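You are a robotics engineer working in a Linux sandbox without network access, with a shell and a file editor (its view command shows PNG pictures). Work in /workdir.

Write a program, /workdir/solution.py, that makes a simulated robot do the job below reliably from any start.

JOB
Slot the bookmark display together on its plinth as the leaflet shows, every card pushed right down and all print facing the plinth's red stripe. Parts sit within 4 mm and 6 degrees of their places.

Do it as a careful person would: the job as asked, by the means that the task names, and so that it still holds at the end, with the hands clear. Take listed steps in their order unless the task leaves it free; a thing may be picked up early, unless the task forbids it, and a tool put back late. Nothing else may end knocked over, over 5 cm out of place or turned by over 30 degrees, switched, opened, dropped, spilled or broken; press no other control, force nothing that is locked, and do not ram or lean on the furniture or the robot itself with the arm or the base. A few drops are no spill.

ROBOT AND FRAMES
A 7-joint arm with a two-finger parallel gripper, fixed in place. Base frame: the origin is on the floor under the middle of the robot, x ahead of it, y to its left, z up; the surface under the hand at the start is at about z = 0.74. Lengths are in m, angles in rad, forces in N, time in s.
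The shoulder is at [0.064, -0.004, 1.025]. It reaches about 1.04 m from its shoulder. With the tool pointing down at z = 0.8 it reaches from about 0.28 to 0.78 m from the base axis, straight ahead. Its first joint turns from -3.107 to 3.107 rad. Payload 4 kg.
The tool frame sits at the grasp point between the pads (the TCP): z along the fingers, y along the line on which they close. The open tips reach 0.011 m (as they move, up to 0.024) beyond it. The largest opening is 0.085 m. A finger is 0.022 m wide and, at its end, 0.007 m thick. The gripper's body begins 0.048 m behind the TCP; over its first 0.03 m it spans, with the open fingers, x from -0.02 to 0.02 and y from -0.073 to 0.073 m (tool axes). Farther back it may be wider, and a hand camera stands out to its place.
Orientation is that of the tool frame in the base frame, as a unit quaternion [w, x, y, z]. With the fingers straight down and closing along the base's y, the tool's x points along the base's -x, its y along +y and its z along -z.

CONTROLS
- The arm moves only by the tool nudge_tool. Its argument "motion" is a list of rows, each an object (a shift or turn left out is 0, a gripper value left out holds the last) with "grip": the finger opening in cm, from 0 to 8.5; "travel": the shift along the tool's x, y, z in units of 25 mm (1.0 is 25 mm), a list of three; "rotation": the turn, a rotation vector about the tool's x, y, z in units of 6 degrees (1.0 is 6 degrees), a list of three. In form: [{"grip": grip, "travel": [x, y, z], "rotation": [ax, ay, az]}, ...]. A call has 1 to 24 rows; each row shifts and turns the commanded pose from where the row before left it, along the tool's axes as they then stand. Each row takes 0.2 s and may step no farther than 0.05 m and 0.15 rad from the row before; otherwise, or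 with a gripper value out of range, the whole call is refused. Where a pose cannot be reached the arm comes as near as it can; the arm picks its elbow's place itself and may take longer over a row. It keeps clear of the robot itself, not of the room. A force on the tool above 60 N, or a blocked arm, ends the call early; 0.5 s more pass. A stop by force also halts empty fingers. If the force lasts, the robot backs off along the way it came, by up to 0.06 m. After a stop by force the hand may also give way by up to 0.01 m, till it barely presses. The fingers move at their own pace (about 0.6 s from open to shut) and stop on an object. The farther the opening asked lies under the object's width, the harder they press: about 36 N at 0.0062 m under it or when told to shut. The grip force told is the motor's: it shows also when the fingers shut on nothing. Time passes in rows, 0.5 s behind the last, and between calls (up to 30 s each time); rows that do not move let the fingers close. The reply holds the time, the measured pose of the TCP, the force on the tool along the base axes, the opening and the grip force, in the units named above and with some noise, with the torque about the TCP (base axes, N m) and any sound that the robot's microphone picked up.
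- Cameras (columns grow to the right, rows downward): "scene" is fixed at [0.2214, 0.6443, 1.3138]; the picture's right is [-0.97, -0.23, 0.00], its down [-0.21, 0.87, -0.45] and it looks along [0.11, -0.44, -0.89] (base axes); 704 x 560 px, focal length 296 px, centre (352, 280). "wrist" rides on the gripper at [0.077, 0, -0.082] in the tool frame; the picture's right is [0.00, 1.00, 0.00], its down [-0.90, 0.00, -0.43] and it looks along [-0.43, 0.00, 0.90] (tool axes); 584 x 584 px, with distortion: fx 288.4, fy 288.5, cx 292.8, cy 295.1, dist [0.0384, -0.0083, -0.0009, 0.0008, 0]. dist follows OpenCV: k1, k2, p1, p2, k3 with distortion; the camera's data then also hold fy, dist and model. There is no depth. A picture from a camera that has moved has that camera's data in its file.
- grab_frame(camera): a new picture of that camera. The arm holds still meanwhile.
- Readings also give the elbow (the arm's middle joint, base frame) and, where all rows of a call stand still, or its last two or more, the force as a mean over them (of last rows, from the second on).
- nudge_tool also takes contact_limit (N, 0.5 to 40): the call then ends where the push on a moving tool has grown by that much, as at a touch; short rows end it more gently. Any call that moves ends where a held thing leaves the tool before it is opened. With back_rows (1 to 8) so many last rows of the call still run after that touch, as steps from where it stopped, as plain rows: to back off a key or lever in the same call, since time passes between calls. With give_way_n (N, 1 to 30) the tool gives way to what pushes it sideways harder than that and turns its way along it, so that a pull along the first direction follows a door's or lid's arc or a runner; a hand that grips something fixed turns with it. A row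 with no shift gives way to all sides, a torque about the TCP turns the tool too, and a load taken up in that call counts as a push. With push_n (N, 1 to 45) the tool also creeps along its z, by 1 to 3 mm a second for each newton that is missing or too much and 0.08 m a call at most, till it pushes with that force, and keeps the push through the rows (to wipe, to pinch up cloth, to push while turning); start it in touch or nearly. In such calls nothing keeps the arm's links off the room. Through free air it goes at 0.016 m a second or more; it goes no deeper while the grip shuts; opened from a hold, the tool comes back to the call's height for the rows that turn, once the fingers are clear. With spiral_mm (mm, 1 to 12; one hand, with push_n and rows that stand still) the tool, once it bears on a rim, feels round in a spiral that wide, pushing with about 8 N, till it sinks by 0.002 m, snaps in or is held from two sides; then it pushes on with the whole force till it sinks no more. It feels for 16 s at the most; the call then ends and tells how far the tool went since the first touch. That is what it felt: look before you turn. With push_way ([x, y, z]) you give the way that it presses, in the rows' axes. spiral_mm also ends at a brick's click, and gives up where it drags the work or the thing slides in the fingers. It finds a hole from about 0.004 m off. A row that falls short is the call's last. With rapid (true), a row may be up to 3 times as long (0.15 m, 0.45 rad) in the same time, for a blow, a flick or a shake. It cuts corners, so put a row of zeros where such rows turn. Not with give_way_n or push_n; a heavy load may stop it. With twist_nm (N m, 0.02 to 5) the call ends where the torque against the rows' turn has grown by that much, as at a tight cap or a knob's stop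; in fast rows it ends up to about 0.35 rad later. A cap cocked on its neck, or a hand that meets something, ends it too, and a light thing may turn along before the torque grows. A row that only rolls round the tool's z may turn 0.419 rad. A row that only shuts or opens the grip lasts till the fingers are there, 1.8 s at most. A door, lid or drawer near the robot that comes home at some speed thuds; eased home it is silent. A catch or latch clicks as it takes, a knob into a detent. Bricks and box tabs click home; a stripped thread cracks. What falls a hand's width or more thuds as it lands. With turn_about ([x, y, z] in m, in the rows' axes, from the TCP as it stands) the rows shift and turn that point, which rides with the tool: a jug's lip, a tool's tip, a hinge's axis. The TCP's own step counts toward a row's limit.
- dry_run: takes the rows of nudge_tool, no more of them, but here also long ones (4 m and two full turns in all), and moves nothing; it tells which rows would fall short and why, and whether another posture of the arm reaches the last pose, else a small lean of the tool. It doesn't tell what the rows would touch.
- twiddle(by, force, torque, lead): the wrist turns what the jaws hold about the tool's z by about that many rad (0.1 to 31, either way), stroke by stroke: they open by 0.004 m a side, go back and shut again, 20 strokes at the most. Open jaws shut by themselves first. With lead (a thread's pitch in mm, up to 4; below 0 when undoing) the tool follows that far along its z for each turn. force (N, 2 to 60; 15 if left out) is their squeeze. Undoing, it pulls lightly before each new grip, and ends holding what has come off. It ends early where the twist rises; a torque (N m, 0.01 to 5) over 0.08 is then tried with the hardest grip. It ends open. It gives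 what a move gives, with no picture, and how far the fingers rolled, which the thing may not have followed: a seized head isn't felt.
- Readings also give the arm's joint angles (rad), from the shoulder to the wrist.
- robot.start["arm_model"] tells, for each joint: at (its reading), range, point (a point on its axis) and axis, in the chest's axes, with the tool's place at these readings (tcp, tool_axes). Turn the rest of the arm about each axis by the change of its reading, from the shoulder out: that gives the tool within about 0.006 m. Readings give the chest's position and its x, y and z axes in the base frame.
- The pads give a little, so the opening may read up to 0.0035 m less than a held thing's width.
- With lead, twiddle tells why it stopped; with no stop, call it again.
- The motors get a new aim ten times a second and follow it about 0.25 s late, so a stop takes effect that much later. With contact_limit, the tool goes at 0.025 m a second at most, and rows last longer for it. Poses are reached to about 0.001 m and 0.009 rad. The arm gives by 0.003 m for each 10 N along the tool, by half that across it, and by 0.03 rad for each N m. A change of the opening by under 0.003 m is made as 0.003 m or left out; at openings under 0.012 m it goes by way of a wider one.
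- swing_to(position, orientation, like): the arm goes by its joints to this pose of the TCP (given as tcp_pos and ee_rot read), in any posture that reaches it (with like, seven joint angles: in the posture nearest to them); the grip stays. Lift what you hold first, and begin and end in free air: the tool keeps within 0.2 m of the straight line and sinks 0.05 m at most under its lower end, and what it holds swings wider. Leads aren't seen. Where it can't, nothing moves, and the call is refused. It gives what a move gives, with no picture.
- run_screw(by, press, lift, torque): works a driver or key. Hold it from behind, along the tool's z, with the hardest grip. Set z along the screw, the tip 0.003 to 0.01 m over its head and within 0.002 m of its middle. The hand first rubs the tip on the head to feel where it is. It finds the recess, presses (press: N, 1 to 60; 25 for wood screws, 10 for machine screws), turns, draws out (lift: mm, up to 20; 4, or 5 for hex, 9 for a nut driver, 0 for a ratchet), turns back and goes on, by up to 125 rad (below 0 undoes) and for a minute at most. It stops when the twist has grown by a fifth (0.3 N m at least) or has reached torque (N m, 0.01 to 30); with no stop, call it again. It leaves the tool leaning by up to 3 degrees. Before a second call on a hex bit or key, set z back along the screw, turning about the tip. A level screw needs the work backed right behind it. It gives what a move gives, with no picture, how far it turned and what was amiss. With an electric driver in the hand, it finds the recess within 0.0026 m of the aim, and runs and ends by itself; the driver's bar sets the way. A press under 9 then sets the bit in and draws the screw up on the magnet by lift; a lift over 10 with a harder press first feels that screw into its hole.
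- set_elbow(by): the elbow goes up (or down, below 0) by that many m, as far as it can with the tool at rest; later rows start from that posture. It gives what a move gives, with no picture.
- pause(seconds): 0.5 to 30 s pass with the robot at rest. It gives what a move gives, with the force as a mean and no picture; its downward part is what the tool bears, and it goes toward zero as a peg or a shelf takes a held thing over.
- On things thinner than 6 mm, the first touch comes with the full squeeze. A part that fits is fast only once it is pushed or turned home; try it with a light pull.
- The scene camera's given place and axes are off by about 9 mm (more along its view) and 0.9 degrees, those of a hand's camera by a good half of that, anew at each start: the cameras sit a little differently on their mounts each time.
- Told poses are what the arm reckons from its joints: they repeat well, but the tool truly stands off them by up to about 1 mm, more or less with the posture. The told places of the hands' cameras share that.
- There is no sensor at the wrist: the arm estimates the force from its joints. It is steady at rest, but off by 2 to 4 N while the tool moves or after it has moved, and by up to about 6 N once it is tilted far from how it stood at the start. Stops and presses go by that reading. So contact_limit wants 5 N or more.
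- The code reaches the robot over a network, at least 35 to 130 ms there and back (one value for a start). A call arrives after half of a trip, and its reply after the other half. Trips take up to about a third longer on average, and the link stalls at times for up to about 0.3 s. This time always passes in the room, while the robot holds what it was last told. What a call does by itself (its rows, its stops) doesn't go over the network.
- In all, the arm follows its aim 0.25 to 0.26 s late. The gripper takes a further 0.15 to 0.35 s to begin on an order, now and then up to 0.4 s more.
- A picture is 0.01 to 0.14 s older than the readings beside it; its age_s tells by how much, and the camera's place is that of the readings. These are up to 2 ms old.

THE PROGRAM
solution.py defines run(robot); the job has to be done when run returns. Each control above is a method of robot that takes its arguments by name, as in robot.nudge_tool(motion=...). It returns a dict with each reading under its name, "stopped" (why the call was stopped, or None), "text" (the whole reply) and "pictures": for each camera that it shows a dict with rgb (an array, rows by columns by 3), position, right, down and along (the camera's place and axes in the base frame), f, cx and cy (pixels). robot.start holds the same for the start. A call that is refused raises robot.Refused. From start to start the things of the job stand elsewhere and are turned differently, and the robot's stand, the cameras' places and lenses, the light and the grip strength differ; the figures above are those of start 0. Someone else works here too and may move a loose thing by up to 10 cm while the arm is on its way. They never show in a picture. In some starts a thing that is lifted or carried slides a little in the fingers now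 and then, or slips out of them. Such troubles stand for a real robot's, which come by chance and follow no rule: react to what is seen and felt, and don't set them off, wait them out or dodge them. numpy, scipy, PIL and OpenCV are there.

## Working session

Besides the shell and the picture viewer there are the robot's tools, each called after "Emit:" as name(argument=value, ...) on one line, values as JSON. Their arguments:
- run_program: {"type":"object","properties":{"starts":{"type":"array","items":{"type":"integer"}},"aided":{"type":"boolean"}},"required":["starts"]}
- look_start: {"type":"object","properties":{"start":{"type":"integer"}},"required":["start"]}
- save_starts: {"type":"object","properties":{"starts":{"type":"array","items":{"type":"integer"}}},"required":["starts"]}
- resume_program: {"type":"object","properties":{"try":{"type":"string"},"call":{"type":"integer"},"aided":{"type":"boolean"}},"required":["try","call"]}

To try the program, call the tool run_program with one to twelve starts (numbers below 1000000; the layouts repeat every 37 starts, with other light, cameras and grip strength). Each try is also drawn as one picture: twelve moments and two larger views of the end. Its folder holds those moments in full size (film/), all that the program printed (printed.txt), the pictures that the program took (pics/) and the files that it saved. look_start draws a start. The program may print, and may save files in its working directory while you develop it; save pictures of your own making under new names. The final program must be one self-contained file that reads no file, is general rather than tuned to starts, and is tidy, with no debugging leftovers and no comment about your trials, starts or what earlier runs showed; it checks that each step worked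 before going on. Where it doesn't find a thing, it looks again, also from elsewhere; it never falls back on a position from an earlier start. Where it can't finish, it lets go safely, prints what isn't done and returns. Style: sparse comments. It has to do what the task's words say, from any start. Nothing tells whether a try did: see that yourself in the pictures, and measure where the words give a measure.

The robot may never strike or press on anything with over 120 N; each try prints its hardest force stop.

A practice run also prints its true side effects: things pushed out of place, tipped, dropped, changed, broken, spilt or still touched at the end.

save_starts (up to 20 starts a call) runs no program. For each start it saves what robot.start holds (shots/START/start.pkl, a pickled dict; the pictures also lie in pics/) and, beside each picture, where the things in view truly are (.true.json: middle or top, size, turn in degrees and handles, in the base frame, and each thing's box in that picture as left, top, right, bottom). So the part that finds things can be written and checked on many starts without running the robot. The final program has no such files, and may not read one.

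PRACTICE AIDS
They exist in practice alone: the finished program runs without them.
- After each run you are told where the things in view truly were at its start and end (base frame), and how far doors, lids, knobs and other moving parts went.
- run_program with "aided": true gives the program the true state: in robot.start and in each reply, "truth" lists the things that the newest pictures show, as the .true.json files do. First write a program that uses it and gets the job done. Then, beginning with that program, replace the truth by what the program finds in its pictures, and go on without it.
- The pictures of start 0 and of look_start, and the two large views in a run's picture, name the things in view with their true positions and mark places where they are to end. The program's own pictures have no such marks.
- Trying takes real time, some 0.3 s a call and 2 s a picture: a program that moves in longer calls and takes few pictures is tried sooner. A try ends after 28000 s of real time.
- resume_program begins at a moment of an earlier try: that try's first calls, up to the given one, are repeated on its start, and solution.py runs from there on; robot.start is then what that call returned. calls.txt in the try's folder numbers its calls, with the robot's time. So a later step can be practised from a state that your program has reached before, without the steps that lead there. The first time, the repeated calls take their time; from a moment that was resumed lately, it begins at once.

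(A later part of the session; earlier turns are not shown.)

Emit:
run_program(starts=[1,3,5,7,9,10,12,14,15,16,18,20], aided=true)

```text
start 1: the program ran to its end; ended at 121 s after 57 calls; force stops 0; side effects: none; picture: runs/031_start1/film.png
truly, at the start (base frame, m): display plinth middle [0.34, 0.463, 0.746], turned -25.0 degrees; yellow tier card middle [0.431, 0.254, 0.781], turned -50.0 degrees; orange tier card middle [0.467, 0.285, 0.793], turned -50.0 degrees; red tier card middle [0.504, 0.316, 0.804], turned -50.0 degrees; header card middle [0.54, 0.347, 0.818], turned -50.0 degrees; side card middle [0.173, 0.546, 0.809], turned -48.0 degrees; side card middle [0.099, 0.627, 0.809], turned -48.0 degrees; divider card middle [0.128, 0.58, 0.813], turned -48.0 degrees; grooved card holder middle [0.486, 0.301, 0.753], turned -50.0 degrees; bookmark display leaflet middle [0.532, 0.61, 0.873], turned -54.0 degrees; grooved card holder middle [0.136, 0.587, 0.753], turned 42.0 degrees
truly, at the end (base frame, m): display plinth middle [0.34, 0.463, 0.746], turned -25.0 degrees; yellow tier card middle [0.431, 0.254, 0.781], turned -50.0 degrees; orange tier card middle [0.467, 0.285, 0.793], turned -50.0 degrees; red tier card middle [0.504, 0.316, 0.804], turned -50.0 degrees; header card middle [0.54, 0.347, 0.818], turned -50.0 degrees; side card middle [0.44, 0.414, 0.751], turned 155.0 degrees; side card middle [0.099, 0.627, 0.809], turned -48.0 degrees; divider card middle [0.128, 0.58, 0.813], turned -48.0 degrees; bookmark display leaflet middle [0.532, 0.61, 0.873], turned -54.0 degrees; grooved card holder middle [0.136, 0.587, 0.753], turned 42.0 degrees; grooved card holder middle [0.486, 0.301, 0.753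], turned -50.0 degrees
DROP side card 1 ['carry', 'place'] t 79.8 [0.3809, 0.4521, 0.9982] call 37
Not done: lost side card 1
t 120.6 calls 57

start 3: the program ran to its end; ended at 234 s after 131 calls; force stops 0; side effects: none; picture: runs/031_start3/film.png
truly, at the start (base frame, m): display plinth middle [0.35, 0.445, 0.746], turned 50.0 degrees; yellow tier card middle [0.442, 0.215, 0.781], turned -53.0 degrees; orange tier card middle [0.481, 0.244, 0.793], turned -53.0 degrees; red tier card middle [0.519, 0.273, 0.804], turned -53.0 degrees; header card middle [0.557, 0.302, 0.818], turned -53.0 degrees; side card middle [0.234, 0.575, 0.809], turned -31.0 degrees; side card middle [0.139, 0.631, 0.809], turned -31.0 degrees; divider card middle [0.181, 0.594, 0.813], turned -31.0 degrees; grooved card holder middle [0.186, 0.603, 0.753], turned 59.0 degrees; grooved card holder middle [0.5, 0.258, 0.753], turned -53.0 degrees
truly, at the end (base frame, m): display plinth middle [0.352, 0.444, 0.746], turned 49.0 degrees; yellow tier card middle [0.388, 0.412, 0.787], turned 48.0 degrees; orange tier card middle [0.499, 0.259, 0.805], turned -53.0 degrees; red tier card middle [0.52, 0.274, 0.804], turned -53.0 degrees; header card middle [0.558, 0.302, 0.818], turned -53.0 degrees; side card middle [0.393, 0.49, 0.804], turned 49.0 degrees; side card middle [0.311, 0.398, 0.804], turned 49.0 degrees; divider card middle [0.181, 0.594, 0.813], turned -32.0 degrees; grooved card holder middle [0.5, 0.259, 0.753], turned -53.0 degrees; bookmark display leaflet middle [0.605, 0.617, 0.873], turned -37.0 degrees
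  feel side card 1
DROP orange tier ['carry', 'place'] t 196.5 [0.4711, 0.2738, 0.9943] call 111
Not done: lost orange tier
t 233.9 calls 131

start 5: the program crashed; ended at 353 s after 196 calls; force stops 0; side effects: cd header is still touched; picture: runs/031_start5/film.png
truly, at the start (base frame, m): display plinth middle [0.461, 0.4, 0.746], turned -154.0 degrees; yellow tier card middle [0.613, 0.186, 0.781], turned -15.0 degrees; orange tier card middle [0.625, 0.232, 0.793], turned -15.0 degrees; red tier card middle [0.637, 0.279, 0.804], turned -15.0 degrees; header card middle [0.65, 0.325, 0.818], turned -15.0 degrees; side card middle [0.319, 0.482, 0.809], turned -68.0 degrees; side card middle [0.278, 0.584, 0.809], turned -68.0 degrees; divider card middle [0.289, 0.529, 0.813], turned -68.0 degrees; grooved card holder middle [0.631, 0.256, 0.753], turned -15.0 degrees; grooved card holder middle [0.298, 0.533, 0.753], turned 22.0 degrees; bookmark display leaflet middle [0.678, 0.592, 0.873], turned -55.0 degrees
truly, at the end (base frame, m): display plinth middle [0.461, 0.4, 0.746], turned -154.0 degrees; yellow tier card middle [0.441, 0.444, 0.787], turned -155.0 degrees; orange tier card middle [0.457, 0.409, 0.799], turned -155.0 degrees; red tier card middle [0.474, 0.374, 0.81], turned -155.0 degrees; header card middle [0.652, 0.325, 0.849], turned -15.0 degrees; side card middle [0.405, 0.374, 0.804], turned -154.0 degrees; side card middle [0.518, 0.427, 0.804], turned -154.0 degrees; divider card middle [0.457, 0.409, 0.819], turned -155.0 degrees; grooved card holder middle [0.631, 0.256, 0.753], turned -15.0 degrees; bookmark display leaflet middle [0.678, 0.592, 0.873], turned -55.0 degrees; grooved card holder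 middle [0.298, 0.533, 0.753], turned 22.0 degrees
  no lift header call 184
  refused nudge_tool ['carry', 'place'] the rows must be a list of 1 to 24 entries 
t 352.0 calls 195
Traceback (most recent call last):
  File "solution.py", line 1145, in run
    _run(robot)
    ~~~~^^^^^^^
  File "solution.py", line 1041, in run
    job.place(card)
    ~~~~~~~~~^^^^^^
  File "solution.py", line 1102, in g
    try: r = f(self, *a, **k)
             ~^^^^^^^^^^^^^^^
  File "solution.py", line 1019, in place
    self.carry(card, hold)
    ~~~~~~~~~~^^^^^^^^^^^^
  File "solution.py", line 1102, in g
    try: r = f(self, *a, **k)
             ~^^^^^^^^^^^^^^^
  File "solution.py", line 964, in carry
    if not self.arm.travel(high, high[2, 3]):
           ~~~~~~~~~~~~~~~^^^^^^^^^^^^^^^^^^
  File "solution.py", line 563, in travel
    return self.move(*path, step=0.048) if path else True
           ~~~~~~~~~^^^^^^^^^^^^^^^^^^^
  File "solution.py", line 486, in move
    self.reading = self.robot.nudge_tool(motion=list(rows), **options)
                   ~~~~~~~~~~~~~~~~~~~~~^^^^^^^^^^^^^^^^^^^^^^^^^^^^^^
  File "solution.py", line 1173, in wrapped
    nudge(motion=rows[:i] + [dict(rows[i], grip=1.2)] + rows[i + 1:i + 4] + [{}] * 2)
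    ~~~~~^^^^^^^^^^^^^^^^^^^^^^^^^^^^^^^^^^^^^^^^^^^^^^^^^^^^^^^^^^^^^^^^^^^^^^^^^^^^
  File "solution.py", line 1130, in wrapper
    try: r = _f(**kw)
             ~~^^^^^^
Refused: the rows must be a list of 1 to 24 entries

start 7: the program ran to its end; ended at 226 s after 128 calls; force stops 0; side effects: none; picture: runs/031_start7/film.png
truly, at the start (base frame, m): display plinth middle [0.373, 0.488, 0.746], turned -13.0 degrees; yellow tier card middle [0.475, 0.285, 0.781], turned -70.0 degrees; orange tier card middle [0.52, 0.301, 0.793], turned -70.0 degrees; red tier card middle [0.566, 0.318, 0.804], turned -70.0 degrees; header card middle [0.611, 0.334, 0.818], turned -70.0 degrees; side card middle [0.222, 0.596, 0.809], turned -77.0 degrees; side card middle [0.198, 0.704, 0.809], turned -77.0 degrees; divider card middle [0.2, 0.648, 0.813], turned -77.0 degrees
truly, at the end (base frame, m): display plinth middle [0.373, 0.488, 0.746], turned -14.0 degrees; yellow tier card middle [0.361, 0.442, 0.787], turned -13.0 degrees; orange tier card middle [0.365, 0.494, 0.807], turned -17.0 degrees; red tier card middle [0.566, 0.318, 0.804], turned -70.0 degrees; header card middle [0.611, 0.334, 0.818], turned -70.0 degrees; side card middle [0.433, 0.474, 0.804], turned -14.0 degrees; side card middle [0.311, 0.503, 0.804], turned -14.0 degrees; divider card middle [0.2, 0.648, 0.813], turned -77.0 degrees; grooved card holder middle [0.21, 0.65, 0.753], turned 13.0 degrees; bookmark display leaflet middle [0.632, 0.57, 0.873], turned -43.0 degrees; grooved card holder middle [0.543, 0.309, 0.753], turned -70.0 degrees
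DROP orange tier ['carry', 'place'] t 187.4 [0.3761, 0.4996, 0.9936] call 108
Not done: lost orange tier
t 225.3 calls 128

start 9: the program ran to its end; ended at 206 s after 107 calls; force stops 0; side effects: none; picture: runs/031_start9/film.png
truly, at the start (base frame, m): display plinth middle [0.312, 0.345, 0.746], turned 61.0 degrees; yellow tier card middle [0.475, 0.216, 0.781], turned -42.0 degrees; orange tier card middle [0.507, 0.252, 0.793], turned -42.0 degrees; red tier card middle [0.538, 0.287, 0.804], turned -42.0 degrees; header card middle [0.57, 0.323, 0.818], turned -42.0 degrees; side card middle [0.25, 0.563, 0.809], turned -18.0 degrees; side card middle [0.146, 0.598, 0.809], turned -18.0 degrees; divider card middle [0.195, 0.571, 0.813], turned -18.0 degrees; grooved card holder middle [0.523, 0.269, 0.753], turned -42.0 degrees; bookmark display leaflet middle [0.562, 0.561, 0.873], turned -49.0 degrees
truly, at the end (base frame, m): display plinth middle [0.311, 0.344, 0.746], turned 60.0 degrees; yellow tier card middle [0.375, 0.242, 0.756], turned 57.0 degrees; orange tier card middle [0.506, 0.251, 0.793], turned -42.0 degrees; red tier card middle [0.539, 0.287, 0.804], turned -42.0 degrees; header card middle [0.57, 0.323, 0.818], turned -42.0 degrees; side card middle [0.341, 0.398, 0.804], turned 60.0 degrees; side card middle [0.281, 0.293, 0.804], turned 60.0 degrees; divider card middle [0.194, 0.572, 0.813], turned -19.0 degrees; grooved card holder middle [0.523, 0.269, 0.753], turned -42.0 degrees; bookmark display leaflet middle [0.562, 0.561, 0.873], turned -49.0 degrees; grooved card holder middle [0.197, 0.581, 0.753], turned 71.0 degrees
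  feel side card 2
DROP yellow tier ['carry', 'place'] t 164.8 [0.3828, 0.3016, 0.9724] call 87
Not done: lost yellow tier
t 206.0 calls 107

start 10: the program ran to its end; ended at 331 s after 205 calls; force stops 0; side effects: none; picture: runs/031_start10/film.png
truly, at the start (base frame, m): display plinth middle [0.441, 0.499, 0.746], turned 16.0 degrees; yellow tier card middle [0.486, 0.252, 0.781], turned -47.0 degrees; orange tier card middle [0.521, 0.284, 0.793], turned -47.0 degrees; red tier card middle [0.557, 0.317, 0.804], turned -47.0 degrees; header card middle [0.592, 0.349, 0.818], turned -47.0 degrees; side card middle [0.264, 0.562, 0.809], turned -59.0 degrees; side card middle [0.208, 0.656, 0.809], turned -59.0 degrees; divider card middle [0.227, 0.604, 0.813], turned -59.0 degrees; grooved card holder middle [0.236, 0.609, 0.753], turned 31.0 degrees
truly, at the end (base frame, m): display plinth middle [0.442, 0.5, 0.746], turned 16.0 degrees; yellow tier card middle [0.455, 0.455, 0.787], turned 16.0 degrees; orange tier card middle [0.445, 0.492, 0.799], turned 16.0 degrees; red tier card middle [0.434, 0.529, 0.81], turned 16.0 degrees; header card middle [0.429, 0.548, 0.88], turned 16.0 degrees; side card middle [0.502, 0.518, 0.804], turned 16.0 degrees; side card middle [0.383, 0.484, 0.804], turned 16.0 degrees; divider card middle [0.445, 0.491, 0.819], turned 16.0 degrees; grooved card holder middle [0.539, 0.301, 0.753], turned -48.0 degrees; grooved card holder middle [0.236, 0.609, 0.753], turned 31.0 degrees; bookmark display leaflet middle [0.562, 0.751, 0.873], turned -53.0 degrees
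DROP side card 1 ['carry', 'place'] t 75.2 [0.2815, 0.5651, 0.9982] call 37
t 331.3 calls 205

start 12: the program ran to its end; ended at 325 s after 182 calls; force stops 0; side effects: none; picture: runs/031_start12/film.png
truly, at the start (base frame, m): display plinth middle [0.411, 0.418, 0.746], turned -148.0 degrees; yellow tier card middle [0.576, 0.221, 0.781], turned -24.0 degrees; orange tier card middle [0.596, 0.265, 0.793], turned -24.0 degrees; red tier card middle [0.616, 0.309, 0.804], turned -24.0 degrees; header card middle [0.636, 0.352, 0.818], turned -24.0 degrees; side card middle [0.279, 0.501, 0.809], turned -57.0 degrees; side card middle [0.219, 0.593, 0.809], turned -57.0 degrees; divider card middle [0.241, 0.542, 0.813], turned -57.0 degrees; grooved card holder middle [0.606, 0.287, 0.753], turned -24.0 degrees
truly, at the end (base frame, m): display plinth middle [0.412, 0.419, 0.746], turned -148.0 degrees; yellow tier card middle [0.387, 0.46, 0.787], turned -148.0 degrees; orange tier card middle [0.408, 0.427, 0.799], turned -148.0 degrees; red tier card middle [0.428, 0.394, 0.81], turned -147.0 degrees; header card middle [0.636, 0.353, 0.818], turned -24.0 degrees; side card middle [0.36, 0.386, 0.804], turned -148.0 degrees; side card middle [0.465, 0.452, 0.804], turned -148.0 degrees; divider card middle [0.201, 0.608, 0.765], turned 123.0 degrees; grooved card holder middle [0.249, 0.547, 0.753], turned 33.0 degrees
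  feel side card 2
DROP divider ['carry', 'place'] t 285.2 [0.2568, 0.552, 1.03] call 162
Not done: lost divider
t 325.1 calls 182

start 14: the program crashed; ended at 317 s after 182 calls; force stops 0; side effects: cd header is still touched; picture: runs/031_start14/film.png
truly, at the start (base frame, m): display plinth middle [0.42, 0.407, 0.746], turned -123.0 degrees; yellow tier card middle [0.647, 0.118, 0.781], turned -16.0 degrees; orange tier card middle [0.66, 0.164, 0.793], turned -16.0 degrees; red tier card middle [0.673, 0.21, 0.804], turned -16.0 degrees; header card middle [0.686, 0.257, 0.818], turned -16.0 degrees; side card middle [0.329, 0.499, 0.809], turned -43.0 degrees; side card middle [0.248, 0.574, 0.809], turned -43.0 degrees; divider card middle [0.282, 0.529, 0.813], turned -43.0 degrees; grooved card holder middle [0.666, 0.187, 0.753], turned -16.0 degrees; grooved card holder middle [0.289, 0.537, 0.753], turned 47.0 degrees
truly, at the end (base frame, m): display plinth middle [0.421, 0.409, 0.746], turned -124.0 degrees; yellow tier card middle [0.38, 0.436, 0.787], turned -124.0 degrees; orange tier card middle [0.413, 0.414, 0.799], turned -124.0 degrees; red tier card middle [0.444, 0.393, 0.81], turned -124.0 degrees; header card middle [0.687, 0.258, 0.849], turned -16.0 degrees; side card middle [0.386, 0.358, 0.804], turned -124.0 degrees; side card middle [0.455, 0.46, 0.804], turned -124.0 degrees; divider card middle [0.412, 0.415, 0.819], turned -124.0 degrees; grooved card holder middle [0.667, 0.188, 0.753], turned -16.0 degrees; bookmark display leaflet middle [0.638, 0.637, 0.873], turned -49.0 degrees
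  refused nudge_tool ['carry', 'place'] the rows must be a list of 1 to 24 entries 
t 316.1 calls 181
Traceback (most recent call last):
  File "solution.py", line 1145, in run
    _run(robot)
    ~~~~^^^^^^^
  File "solution.py", line 1041, in run
    job.place(card)
    ~~~~~~~~~^^^^^^
  File "solution.py", line 1102, in g
    try: r = f(self, *a, **k)
             ~^^^^^^^^^^^^^^^
  File "solution.py", line 1019, in place
    self.carry(card, hold)
    ~~~~~~~~~~^^^^^^^^^^^^
  File "solution.py", line 1102, in g
    try: r = f(self, *a, **k)
             ~^^^^^^^^^^^^^^^
  File "solution.py", line 964, in carry
    if not self.arm.travel(high, high[2, 3]):
           ~~~~~~~~~~~~~~~^^^^^^^^^^^^^^^^^^
  File "solution.py", line 563, in travel
    return self.move(*path, step=0.048) if path else True
           ~~~~~~~~~^^^^^^^^^^^^^^^^^^^
  File "solution.py", line 486, in move
    self.reading = self.robot.nudge_tool(motion=list(rows), **options)
                   ~~~~~~~~~~~~~~~~~~~~~^^^^^^^^^^^^^^^^^^^^^^^^^^^^^^
  File "solution.py", line 1173, in wrapped
    nudge(motion=rows[:i] + [dict(rows[i], grip=1.2)] + rows[i + 1:i + 4] + [{}] * 2)
    ~~~~~^^^^^^^^^^^^^^^^^^^^^^^^^^^^^^^^^^^^^^^^^^^^^^^^^^^^^^^^^^^^^^^^^^^^^^^^^^^^
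  File "solution.py", line 1130, in wrapper
    try: r = _f(**kw)
             ~~^^^^^^
Refused: the rows must be a list of 1 to 24 entries

start 15: the program ran to its end; ended at 290 s after 155 calls; force stops 0; side effects: none; picture: runs/031_start15/film.png
truly, at the start (base frame, m): display plinth middle [0.459, 0.368, 0.746], turned -122.0 degrees; yellow tier card middle [0.515, 0.101, 0.781], turned -27.0 degrees; orange tier card middle [0.537, 0.144, 0.793], turned -27.0 degrees; red tier card middle [0.559, 0.186, 0.804], turned -27.0 degrees; header card middle [0.58, 0.229, 0.818], turned -27.0 degrees; side card middle [0.357, 0.537, 0.809], turned -36.0 degrees; side card middle [0.268, 0.601, 0.809], turned -36.0 degrees; divider card middle [0.307, 0.561, 0.813], turned -36.0 degrees; grooved card holder middle [0.548, 0.165, 0.753], turned -27.0 degrees; bookmark display leaflet middle [0.65, 0.551, 0.873], turned -52.0 degrees; grooved card holder middle [0.313, 0.569, 0.753], turned 54.0 degrees
truly, at the end (base frame, m): display plinth middle [0.458, 0.367, 0.746], turned -121.0 degrees; yellow tier card middle [0.418, 0.392, 0.787], turned -121.0 degrees; orange tier card middle [0.451, 0.372, 0.799], turned -121.0 degrees; red tier card middle [0.504, 0.172, 0.768], turned -44.0 degrees; header card middle [0.581, 0.231, 0.818], turned -26.0 degrees; side card middle [0.427, 0.314, 0.804], turned -121.0 degrees; side card middle [0.491, 0.42, 0.804], turned -121.0 degrees; divider card middle [0.308, 0.561, 0.813], turned -36.0 degrees; grooved card holder middle [0.548, 0.166, 0.753], turned -26.0 degrees; bookmark display leaflet middle [0.65, 0.551, 0.873], turned -52.0 degrees; grooved card holder middle [0.313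, 0.569, 0.753], turned 54.0 degrees
DROP red tier ['carry', 'place'] t 239.8 [0.5464, 0.238, 1.0239] call 135
Not done: lost red tier
t 289.4 calls 155

start 16: the program ran to its end; ended at 314 s after 200 calls; force stops 0; side effects: none; picture: runs/031_start16/film.png
truly, at the start (base frame, m): display plinth middle [0.427, 0.398, 0.746], turned -34.0 degrees; yellow tier card middle [0.498, 0.204, 0.781], turned -66.0 degrees; orange tier card middle [0.542, 0.223, 0.793], turned -66.0 degrees; red tier card middle [0.586, 0.242, 0.804], turned -66.0 degrees; header card middle [0.63, 0.262, 0.818], turned -66.0 degrees; side card middle [0.261, 0.555, 0.809], turned -35.0 degrees; side card middle [0.171, 0.618, 0.809], turned -35.0 degrees; divider card middle [0.211, 0.578, 0.813], turned -35.0 degrees; grooved card holder middle [0.564, 0.233, 0.753], turned -66.0 degrees; bookmark display leaflet middle [0.623, 0.513, 0.873], turned -47.0 degrees
truly, at the end (base frame, m): display plinth middle [0.427, 0.398, 0.746], turned -34.0 degrees; yellow tier card middle [0.4, 0.358, 0.787], turned -34.0 degrees; orange tier card middle [0.421, 0.39, 0.799], turned -34.0 degrees; red tier card middle [0.443, 0.422, 0.81], turned -34.0 degrees; header card middle [0.602, 0.369, 0.791], turned -40.0 degrees; side card middle [0.478, 0.363, 0.804], turned -34.0 degrees; side card middle [0.375, 0.433, 0.804], turned -34.0 degrees; divider card middle [0.421, 0.39, 0.819], turned -34.0 degrees; bookmark display leaflet middle [0.623, 0.513, 0.873], turned -47.0 degrees; grooved card holder middle [0.564, 0.233, 0.753], turned -67.0 degrees; grooved card holder middle [0.216, 0.586, 0.753], turned 54.0 degrees
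DROP header ['carry', 'place'] t 276.7 [0.5281, 0.3982, 1.0269] call 180
Not done: lost header
t 314.2 calls 200

start 18: the program ran to its end; ended at 158 s after 81 calls; force stops 0; side effects: none; picture: runs/031_start18/film.png
truly, at the start (base frame, m): display plinth middle [0.344, 0.482, 0.746], turned -143.0 degrees; yellow tier card middle [0.406, 0.283, 0.781], turned -43.0 degrees; orange tier card middle [0.439, 0.318, 0.793], turned -43.0 degrees; red tier card middle [0.471, 0.354, 0.804], turned -43.0 degrees; header card middle [0.504, 0.389, 0.818], turned -43.0 degrees; side card middle [0.241, 0.609, 0.809], turned -67.0 degrees; side card middle [0.198, 0.71, 0.809], turned -67.0 degrees; divider card middle [0.21, 0.656, 0.813], turned -67.0 degrees; grooved card holder middle [0.22, 0.66, 0.753], turned 23.0 degrees
truly, at the end (base frame, m): display plinth middle [0.344, 0.481, 0.746], turned -143.0 degrees; yellow tier card middle [0.406, 0.283, 0.781], turned -43.0 degrees; orange tier card middle [0.439, 0.318, 0.793], turned -43.0 degrees; red tier card middle [0.471, 0.354, 0.804], turned -43.0 degrees; header card middle [0.504, 0.389, 0.818], turned -43.0 degrees; side card middle [0.294, 0.444, 0.804], turned -143.0 degrees; side card middle [0.334, 0.523, 0.754], turned 45.0 degrees; divider card middle [0.21, 0.656, 0.813], turned -67.0 degrees; bookmark display leaflet middle [0.579, 0.672, 0.873], turned -29.0 degrees; grooved card holder middle [0.22, 0.659, 0.753], turned 23.0 degrees; grooved card holder middle [0.455, 0.336, 0.753], turned -43.0 degrees
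DROP side card 2 ['carry', 'place'] t 116.5 [0.4148, 0.524, 0.998] call 61
Not done: lost side card 2
t 157.4 calls 81

start 20: the program ran to its end; ended at 245 s after 130 calls; force stops 0; side effects: none; picture: runs/031_start20/film.png
truly, at the start (base frame, m): display plinth middle [0.298, 0.393, 0.746], turned -43.0 degrees; yellow tier card middle [0.463, 0.213, 0.781], turned -52.0 degrees; orange tier card middle [0.501, 0.242, 0.793], turned -52.0 degrees; red tier card middle [0.539, 0.272, 0.804], turned -52.0 degrees; header card middle [0.577, 0.301, 0.818], turned -52.0 degrees; side card middle [0.163, 0.443, 0.809], turned -45.0 degrees; side card middle [0.086, 0.521, 0.809], turned -45.0 degrees; divider card middle [0.118, 0.475, 0.813], turned -45.0 degrees; grooved card holder middle [0.125, 0.482, 0.753], turned 45.0 degrees; grooved card holder middle [0.52, 0.257, 0.753], turned -52.0 degrees; bookmark display leaflet middle [0.496, 0.662, 0.873], turned -56.0 degrees
truly, at the end (base frame, m): display plinth middle [0.297, 0.39, 0.746], turned -43.0 degrees; yellow tier card middle [0.264, 0.355, 0.787], turned -43.0 degrees; orange tier card middle [0.291, 0.384, 0.799], turned -43.0 degrees; red tier card middle [0.54, 0.272, 0.804], turned -52.0 degrees; header card middle [0.578, 0.301, 0.818], turned -52.0 degrees; side card middle [0.342, 0.347, 0.804], turned -43.0 degrees; side card middle [0.252, 0.433, 0.804], turned -43.0 degrees; divider card middle [0.118, 0.474, 0.813], turned -46.0 degrees; grooved card holder middle [0.125, 0.481, 0.753], turned 44.0 degrees; bookmark display leaflet middle [0.496, 0.662, 0.873], turned -56.0 degrees; grooved card holder middle [0.521, 0.257, 0.753], turned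 -52.0 degrees
  feel side card 1
DROP orange tier ['carry', 'place'] t 197.5 [0.3058, 0.3979, 0.9943] call 110
Not done: lost orange tier
t 244.5 calls 130
```

```bash
cd /workdir && ls && wc -l src/*.py dev/*.py && cat src/a_geom.py src/b_view.py
```

```text
dev
mk
mont.py
pics
runs
shots
solution.py
src
start0
tab.py
truth.pkl
v
   194 src/a_geom.py
   212 src/b_view.py
   175 src/c_arm.py
   138 src/d_find.py
   324 src/e_job.py
    49 dev/base.py
    56 dev/cal0.py
    26 dev/chk_outline.py
   112 dev/dbg.py
    13 dev/e1.py
    61 dev/e10.py
    88 dev/e11.py
    17 dev/e2.py
    36 dev/e3.py
    24 dev/e4.py
    19 dev/e5.py
    35 dev/e6.py
     8 dev/e7.py
    33 dev/e8.py
    53 dev/e9.py
    25 dev/inject.py
     9 dev/k1.py
    13 dev/log.py
    45 dev/off.py
    17 dev/ov.py
     6 dev/sc.py
     7 dev/sh2.py
    35 dev/t20.py
    13 dev/t21.py
    38 dev/t22.py
    36 dev/t24.py
    22 dev/vis0.py
    23 dev/xlib.py
  1962 total
"""Slots the bookmark display together: two sides, three tiers, the divider and the header."""
import cv2
import numpy as np
from scipy.ndimage import gaussian_filter1d
from scipy.optimize import least_squares
from scipy.spatial.transform import Rotation

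MM = 0.001
DEG = np.pi / 180
TABLE_Z = 0.74
PLINTH_TOP = TABLE_Z + 0.012
GROOVE_FLOOR = TABLE_Z + 0.006


def pose(at=(0, 0, 0), turn=(0, 0, 0)):
    T = np.eye(4)
    T[:3, :3] = Rotation.from_rotvec(turn).as_matrix()
    T[:3, 3] = at
    return T


def flat_pose(x, y, z, yaw):
    return pose((x, y, z), (0, 0, yaw))


def inv(T):
    out = np.eye(4)
    out[:3, :3] = T[:3, :3].T
    out[:3, 3] = -T[:3, :3].T @ T[:3, 3]
    return out


def apply(T, points):
    return np.asarray(points) @ T[:3, :3].T + T[:3, 3]


def turn_of(T):
    return Rotation.from_matrix(T[:3, :3]).as_rotvec()


def yaw_of(T):
    return np.arctan2(T[1, 0], T[0, 0])


def shifted(T, by):
    return pose(by) @ T


def unit(v):
    return v / np.maximum(np.linalg.norm(v, axis=-1, keepdims=True), 1e-12)


def wrap(angle):
    return (angle + np.pi) % (2 * np.pi) - np.pi


class Slab:
    """An outline in the x-z plane (mm, anticlockwise), thick along y."""

    CELL = 0.25 * MM

    def __init__(self, outline, thickness=4.0):
        self.outline = np.array(outline, float) * MM
        self.corners = np.insert(self.outline, 1, 0, axis=1)
        self.half = thickness * MM / 2
        self.low = self.outline.min(0) - 2 * MM
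        self.high = self.outline.max(0) + 2 * MM
        size = np.ceil((self.high - self.low) / self.CELL).astype(int) + 1
        filled = np.zeros(size[::-1], np.uint8)
        cv2.fillPoly(filled, [np.round((self.outline - self.low) / self.CELL).astype(np.int32)], 1)
        self.depth = self.CELL * (cv2.distanceTransform(filled, cv2.DIST_L2, 3)
                                  - cv2.distanceTransform(1 - filled, cv2.DIST_L2, 3))

    def depth_at(self, xz):
        """How far inside the outline the points lie."""
        cell = np.round((np.clip(xz, self.low, self.high) - self.low) / self.CELL).astype(int)
        return self.depth[cell[..., 1], cell[..., 0]]

    def rim(self, step, inset=0.0):
        """Points along the outline, with their directions."""
        points, ways = [], []
        for a, b in zip(self.outline, np.roll(self.outline, -1, 0)):
            length = np.linalg.norm(b - a) - 2 * inset
            count = int(round(length / step))
            way = unit(b - a)
            for i in range(count):
                x, z = a + way * (inset + (i + 0.5) * length / count)
                points.append((x, 0, z))
                ways.append((way[0], 0, way[1]))
        return np.array(points), np.array(ways)

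    def blocks(self, points, eye):
        """Whether the slab stands between each point and the eye (all in its own frame)."""
        rays = eye - points
        rays[np.abs(rays) < 1e-9] = 1e-9
        skin = 0.3 * MM
        a = (np.array([self.low[0], skin - self.half, self.low[1]]) - points) / rays
        b = (np.array([self.high[0], self.half - skin, self.high[1]]) - points) / rays
        enter = np.maximum(np.minimum(a, b).max(1), 0)
        leave = np.minimum(np.maximum(a, b).min(1), 1)
        crossing = np.flatnonzero(enter < leave)
        t = enter[crossing, None] + (leave - enter)[crossing, None] * np.linspace(0, 1, 32)
        along = points[crossing, None] + t[..., None] * rays[crossing, None]
        blocked = np.zeros(len(points), bool)
        blocked[crossing] = (self.depth_at(along[..., ::2]) > 2 * skin).any(1)
        return blocked


SLOT, FLARE, FLARE_DEPTH = 2.2, 5.2, 4.0
SIDE_X = 62.0
ROW_Y = (-48.0, -9.0, 29.0, 49.0)
TABS = ((-52.0, -32.0), (16.0, 50.0))
TAB_DEPTH = 11.0


def slot_from_below(x, depth):
    return [(x - FLARE, 0), (x - SLOT, FLARE_DEPTH), (x - SLOT, depth),
            (x + SLOT, depth), (x + SLOT, FLARE_DEPTH), (x + FLARE, 0)]


def slot_from_above(x, lip, floor):
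    return [(x + FLARE, lip), (x + SLOT, lip - FLARE_DEPTH), (x + SLOT, floor),
            (x - SLOT, floor), (x - SLOT, lip - FLARE_DEPTH), (x - FLARE, lip)]


def side_outline():
    def top(x):
        return 81.0 + x * 35.0 / 64
    outline = [(-64, 0)]
    for a, b in TABS:
        outline += [(a, 0), (a, 3 - TAB_DEPTH), (a + 3, -TAB_DEPTH), (b - 3, -TAB_DEPTH), (b, 3 - TAB_DEPTH), (b, 0)]
    outline += [(64, 0), (64, top(64))]
    for x, floor in zip(ROW_Y[::-1], (82, 50, 40, 27)):
        outline += [(x + FLARE, top(x + FLARE))] + slot_from_above(x, top(x - FLARE), floor)
    return outline + [(-64, top(-64))]


def cross_outline(slot_depth, top):
    return [(-78, 0)] + slot_from_below(-SIDE_X, slot_depth) + slot_from_below(SIDE_X, slot_depth) + [(78, 0)] + top


def tier_outline(height, slot_depth, floor):
    return cross_outline(slot_depth, [(78, height)] + slot_from_above(0, height, floor) + [(-78, height)])


def divider_outline():
    slots = [point for x, depth in zip(ROW_Y, (38.5, 55, 71)) for point in slot_from_below(x, depth)]
    return [(-63, 0)] + slots + [(43, 0), (43, 135), (20, 135), (-63, 81)]


OUTLINES = dict(side=side_outline(), divider=divider_outline(), yellow=tier_outline(69, 26, 38.5),
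                orange=tier_outline(93, 39, 55), red=tier_outline(115, 49, 71),
                header=cross_outline(26, [(78, 129), (51, 145), (-51, 145), (-78, 129)]))
SLABS = {kind: Slab(outline) for kind, outline in OUTLINES.items()}


class Edges:
    """Points on a body's edges; each has a direction and the normals of the two faces that meet there.

    An edge of a white area also has the way toward its darker side."""

    def __init__(self, points, ways, first, second, darker=None):
        self.points, self.ways = np.array(points, float), np.array(ways, float)
        self.first, self.second = (np.broadcast_to(normal, self.points.shape) for normal in (first, second))
        self.darker = None if darker is None else np.array(darker, float)


def slab_edges(slab):
    points, ways = slab.rim(2.5 * MM, 0.6 * MM)
    outward = np.cross(ways, (0, -1, 0))
    parts = [(points + (0, sign * slab.half, 0), ways, outward, np.tile((0, sign, 0), (len(points), 1)))
             for sign in (-1, 1)]
    corners = slab.corners
    after = np.cross(unit(np.roll(corners, -1, 0) - corners), (0, -1, 0))
    for y in (-0.6 * MM, 0, 0.6 * MM):
        parts.append((corners + (0, y, 0), np.tile((0, 1, 0), (len(corners), 1)), np.roll(after, 1, 0), after))
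    return Edges(*(np.concatenate(column) for column in zip(*parts)))


def plinth_edges():
    marks = [(-85, 85, -72, 72, 1, 5), (-80, 80, -69.6, -64, -1, 2)]
    marks += [(x - SLOT, x + SLOT, a - 0.2, b + 0.2, -1, 1.5) for x in (-SIDE_X, SIDE_X) for a, b in TABS]
    points, ways, darker = [], [], []
    for x0, x1, y0, y1, sign, inset in marks:
        at, way = Slab([(x0, y0), (x1, y0), (x1, y1), (x0, y1)]).rim(2.5 * MM, inset * MM)
        points.append(at[:, [0, 2, 1]])
        ways.append(way[:, [0, 2, 1]])
        darker.append(sign * np.cross(ways[-1], (0, 0, 1)))
    return Edges(np.concatenate(points), np.concatenate(ways), (0, 0, 1), (0, 0, 1), np.concatenate(darker))


EDGES = {kind: slab_edges(slab) for kind, slab in SLABS.items()}
EDGES["plinth"] = plinth_edges()
SLABS["rails"] = Slab([(-70, 0), (70, 0), (70, 20), (-70, 20)], 24.6)


class View:
    """A picture and its camera. `mount` is how the true camera sits against the told one."""

    def __init__(self, picture, tool_in_camera=None, opening=0.0):
        self.rgb = np.asarray(picture["rgb"], np.float32)
        self.focal = np.array([picture["f"], picture.get("fy", picture["f"])])
        self.centre = np.array([picture["cx"], picture["cy"]])
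        self.dist = picture.get("dist", (0, 0, 0, 0, 0))
        self.told = pose(picture["position"])
        left, _, right = np.linalg.svd(np.column_stack([picture[key] for key in ("right", "down", "along")]))
        self.told[:3, :3] = left @ right
        self.tool = None if tool_in_camera is None else self.told @ tool_in_camera
        self.opening = opening
        self.mount = np.eye(4)

    @property
    def camera(self):
        return self.told @ self.mount

    def pixels(self, local):
        xy = local[..., :2] / np.maximum(local[..., 2:], 1e-3)
        x, y = np.clip(xy[..., 0], -1.8, 1.8), np.clip(xy[..., 1], -1.8, 1.8)
        k1, k2, p1, p2, k3 = self.dist
        r2 = x * x + y * y
        gain = 1 + r2 * (k1 + r2 * (k2 + r2 * k3))
        bent = np.stack([x * gain + 2 * p1 * x * y + p2 * (r2 + 2 * x * x),
                         y * gain + p1 * (r2 + 2 * y * y) + 2 * p2 * x * y], -1)
        return bent * self.focal + self.centre

    def project(self, points):
        return self.pixels(apply(inv(self.camera), points))

    def in_frame(self, uv, margin=4):
        size = np.array(self.rgb.shape[1::-1])
        return ((uv > margin) & (uv < size - 1 - margin)).all(-1)

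    def behind_hand(self, points):
        """Whether the fingers or their links may hide the points."""
        if self.tool is None:
            return np.zeros(points.shape[:-1], bool)
        eye = apply(inv(self.tool), self.camera[:3, 3])
        rays = apply(inv(self.tool), points) - eye
        hidden = np.zeros(points.shape[:-1], bool)
        gap = self.opening / 2
        for x in (0.013, 0.0, -0.013):
            t = (x - eye[0]) / np.minimum(rays[..., 0], -1e-6)
            y, z = np.abs(eye[1] + t * rays[..., 1]), eye[2] + t * rays[..., 2]
            width = gap + np.interp(z, (-0.045, -0.012, -0.008, 0.023), (0.07, 0.035, 0.018, 0.018))
            hidden |= (t < 1) & (z < 0.024) & (y < width)
        return hidden

    def sees(self, points, solids=()):
        """Which points are in plain view; solids are (kind, pose) pairs."""
        seen = self.in_frame(self.project(points)) & ~self.behind_hand(points)
        for kind, T in solids:
            if kind in SLABS:
                back = inv(T)
                seen[seen] = ~SLABS[kind].blocks(apply(back, points[seen]), apply(back, self.camera[:3, 3]))
        return seen


def sample(image, uv, how=cv2.INTER_LINEAR):
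    grid = np.asarray(uv, np.float32).reshape(len(uv), -1, 2)
    return cv2.remap(image, grid, None, how).reshape(uv.shape[:-1] + image.shape[2:])


class Trace:
    """The edges of one body that a view shows, with the picture's contrast across each.

    `place(values)` gives the body's pose in the camera's frame for the values under fit."""

    STEP = 0.25

    def __init__(self, view, edges, place, values, solids, reach):
        self.view, self.place, self.values = view, place, values
        T = place(values)
        to_eye = unit(inv(T)[:3, 3] - edges.points)
        facing = np.maximum((to_eye * edges.first).sum(1), (to_eye * edges.second).sum(1)) > 0.03
        keep = facing & view.sees(apply(view.camera @ T, edges.points), solids)
        self.points = edges.points[keep]
        self.uv = view.pixels(apply(T, self.points))
        along = unit(view.pixels(apply(T, self.points + 1e-4 * edges.ways[keep])) - self.uv)
        self.across = along[:, ::-1] * (1, -1)
        self.offsets = np.arange(-reach - 2, reach + 2.01, self.STEP)
        self.contrast = np.zeros((len(self.points), len(self.offsets)))
        if not keep.any():
            return
        if edges.darker is not None:
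            darker = view.pixels(apply(T, self.points + 1e-4 * edges.darker[keep])) - self.uv
            self.across *= np.sign((self.across * darker).sum(1))[:, None]
        line = self.uv[:, None] + self.offsets[:, None] * self.across[:, None]
        profile = sum(sample(view.rgb, line + k * along[:, None], cv2.INTER_CUBIC) for k in (-1, 0, 1)) / 3
        slope = gaussian_filter1d(profile, 0.7 / self.STEP, axis=1, order=1) / self.STEP
        level = gaussian_filter1d(profile.mean(2), 1.5 / self.STEP, axis=1) + 25
        if edges.darker is None:
            self.contrast = np.linalg.norm(slope, axis=2) / np.sqrt(3) / level
        else:
            self.contrast = np.maximum(-slope[..., 2], 0) / level / 2

    def shift(self, values):
        """How far across its edge each point moves when the values change."""
        return ((self.view.pixels(apply(self.place(values), self.points)) - self.uv) * self.across).sum(1)

    def slopes(self):
        return np.column_stack([self.shift(self.values + 1e-6 * step) * 1e6 for step in np.eye(len(self.values))])

    def peaks(self, reach):
        """The offset of the clearest edge near each point, and whether there is one."""
        c = self.contrast
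        top = (c[:, 1:-1] >= c[:, :-2]) & (c[:, 1:-1] > c[:, 2:]) & (np.abs(self.offsets[1:-1]) <= reach)
        merit = np.where(top, np.minimum(c[:, 1:-1], 0.12) * (1 - 0.5 * np.abs(self.offsets[1:-1]) / reach), 0)
        row, i = np.arange(len(c)), merit.argmax(1) + 1
        before, at, after = c[row, i - 1], c[row, i], c[row, i + 1]
        fine = 0.5 * (before - after) / np.minimum(before - 2 * at + after, -1e-9)
        return self.offsets[i] + self.STEP * np.clip(fine, -1, 1), top[row, i - 1] & (at > 0.025)


def scan(traces, spans):
    """The change of the values, within the spans, that lays the most edges on the pictures' contrast."""
    contrast = np.concatenate([trace.contrast for trace in traces])
    every = len(contrast) // 600 + 1
    merit = np.float32(contrast / (contrast + 0.06))[::every]
    slopes = np.float32(np.concatenate([trace.slopes() for trace in traces])[::every] * spans)
    random = np.random.default_rng(0)

    def totals(trials, blur):
        table = gaussian_filter1d(merit, blur / Trace.STEP, axis=1)
        table[:, [0, -1]] = 0.15
        at = np.clip((np.float32(trials) @ slopes.T - traces[0].offsets[0]) / Trace.STEP + 0.5, 0, table.shape[1] - 1)
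        return table[np.arange(len(table)), at.astype(int)].sum(-1)

    best = random.uniform(-1, 1, (6000, len(spans)))
    best = best[np.argsort(-totals(best, 2))[:40]]
    for size in (3, 2, 1.5, 1, 0.7, 0.5):
        shape = np.linalg.cholesky(np.linalg.inv(slopes.T @ slopes / max(len(slopes), 1) / size ** 2 + 9 * np.eye(len(spans))))
        steps = random.normal(0, 0.5, (40, len(spans))) @ shape.T
        trials = np.clip(best[:, None] + np.vstack([0 * spans, steps]), -1, 1)
        total = totals(trials, max(0.5 * size, 0.5))
        best = trials[np.arange(len(best)), total.argmax(1)]
    return best[total.max(1).argmax()] * spans


def put(T, parts):
    """Parts, as (kind, pose) pairs, taken from the frame T to the frame that T stands in."""
    return [(kind, T @ local) for kind, local in parts]


class Fit:
    """The pose of a body, made of parts, that lays its edges on those in the views.

    `spans` is how far to scan from the guess and `spread` how far from it the body is likely to be,
    each along and about the body's axes. `share` of the `count` edge points in view were found."""

    def __init__(self, views, parts, guess, spans, spread, others=()):
        def placer(view, local):
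            start = inv(view.camera) @ guess
            return lambda values: start @ pose(values[:3], values[3:]) @ local

        def traces_at(values, reach):
            solids = put(guess @ pose(values[:3], values[3:]), parts) + list(others)
            return [Trace(view, EDGES[kind], placer(view, local), values, solids, reach)
                    for view in views for kind, local in parts if kind in EDGES]

        values = np.zeros(6)
        if np.any(spans):
            scale = max(view.focal[0] / np.linalg.norm(view.camera[:3, 3] - guess[:3, 3]) for view in views)
            values = scan(traces_at(values, scale * (1.5 * max(spans[:3]) + 0.1 * max(spans[3:]))), np.array(spans))
        for reach in (3, 2, 1.5):
            traces = traces_at(values, reach)
            offsets, found = (np.concatenate(column) for column in zip(*(trace.peaks(reach) for trace in traces)))
            slopes = np.concatenate([trace.slopes() for trace in traces])
            change = np.zeros(6)
            for _ in range(6):
                weighted = slopes.T * found / (1 + ((offsets - slopes @ change) / (0.3 * reach)) ** 2)
                change = np.linalg.solve(weighted @ slopes + np.diag(np.power(spread, -2.0)),
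                                         weighted @ offsets - values / np.square(spread))
            values = values + change
        self.values, self.pose = values, guess @ pose(values[:3], values[3:])
        self.count = len(found)
        self.share = np.sum(found & (np.abs(offsets - slopes @ change) < 0.9)) / max(self.count, 1)

    def good(self, share=0.7, count=40):
        return self.share >= share and self.count >= count


def fit_standing(views, parts, guess, span, others=()):
    """The fit of a body that stands on the table."""
    return Fit(views, parts, guess, (span, span, 0, 0, 0, span / 0.12), (0.05, 0.05, 0.5 * MM, 1e-4, 1e-4, 0.5), others)


def calibrate(views, seen_at):
    """The hand camera's seat on its mount and the plinth's pose, from where each view seems to show the plinth.

    Also gives the misfit in pixels, which is large if the plinth was moved in between."""
    points = EDGES["plinth"].points[::6]
    shown = [points[view.sees(apply(T, points))] for view, T in zip(views, seen_at)]
    pixels = [view.project(apply(T, at)) for view, T, at in zip(views, seen_at, shown)]
    start = flat_pose(*seen_at[-1][:2, 3], PLINTH_TOP, yaw_of(seen_at[-1]))

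    def poses(v):
        return pose(v[:3], v[3:6]), start @ flat_pose(v[6], v[7], 0, v[8])

    def misses(v):
        mount, plinth = poses(v)
        return np.concatenate([(view.pixels(apply(inv(view.told @ mount) @ plinth, at)) - uv).ravel()
                               for view, at, uv in zip(views, shown, pixels)])

    spread = np.repeat((4 * MM, 0.4 * DEG, 1.0), 3)
    best = least_squares(lambda v: np.r_[misses(v) / 2, v / spread], np.zeros(9), x_scale=0.01).x
    return *poses(best), np.sqrt(np.mean(misses(best) ** 2))
```

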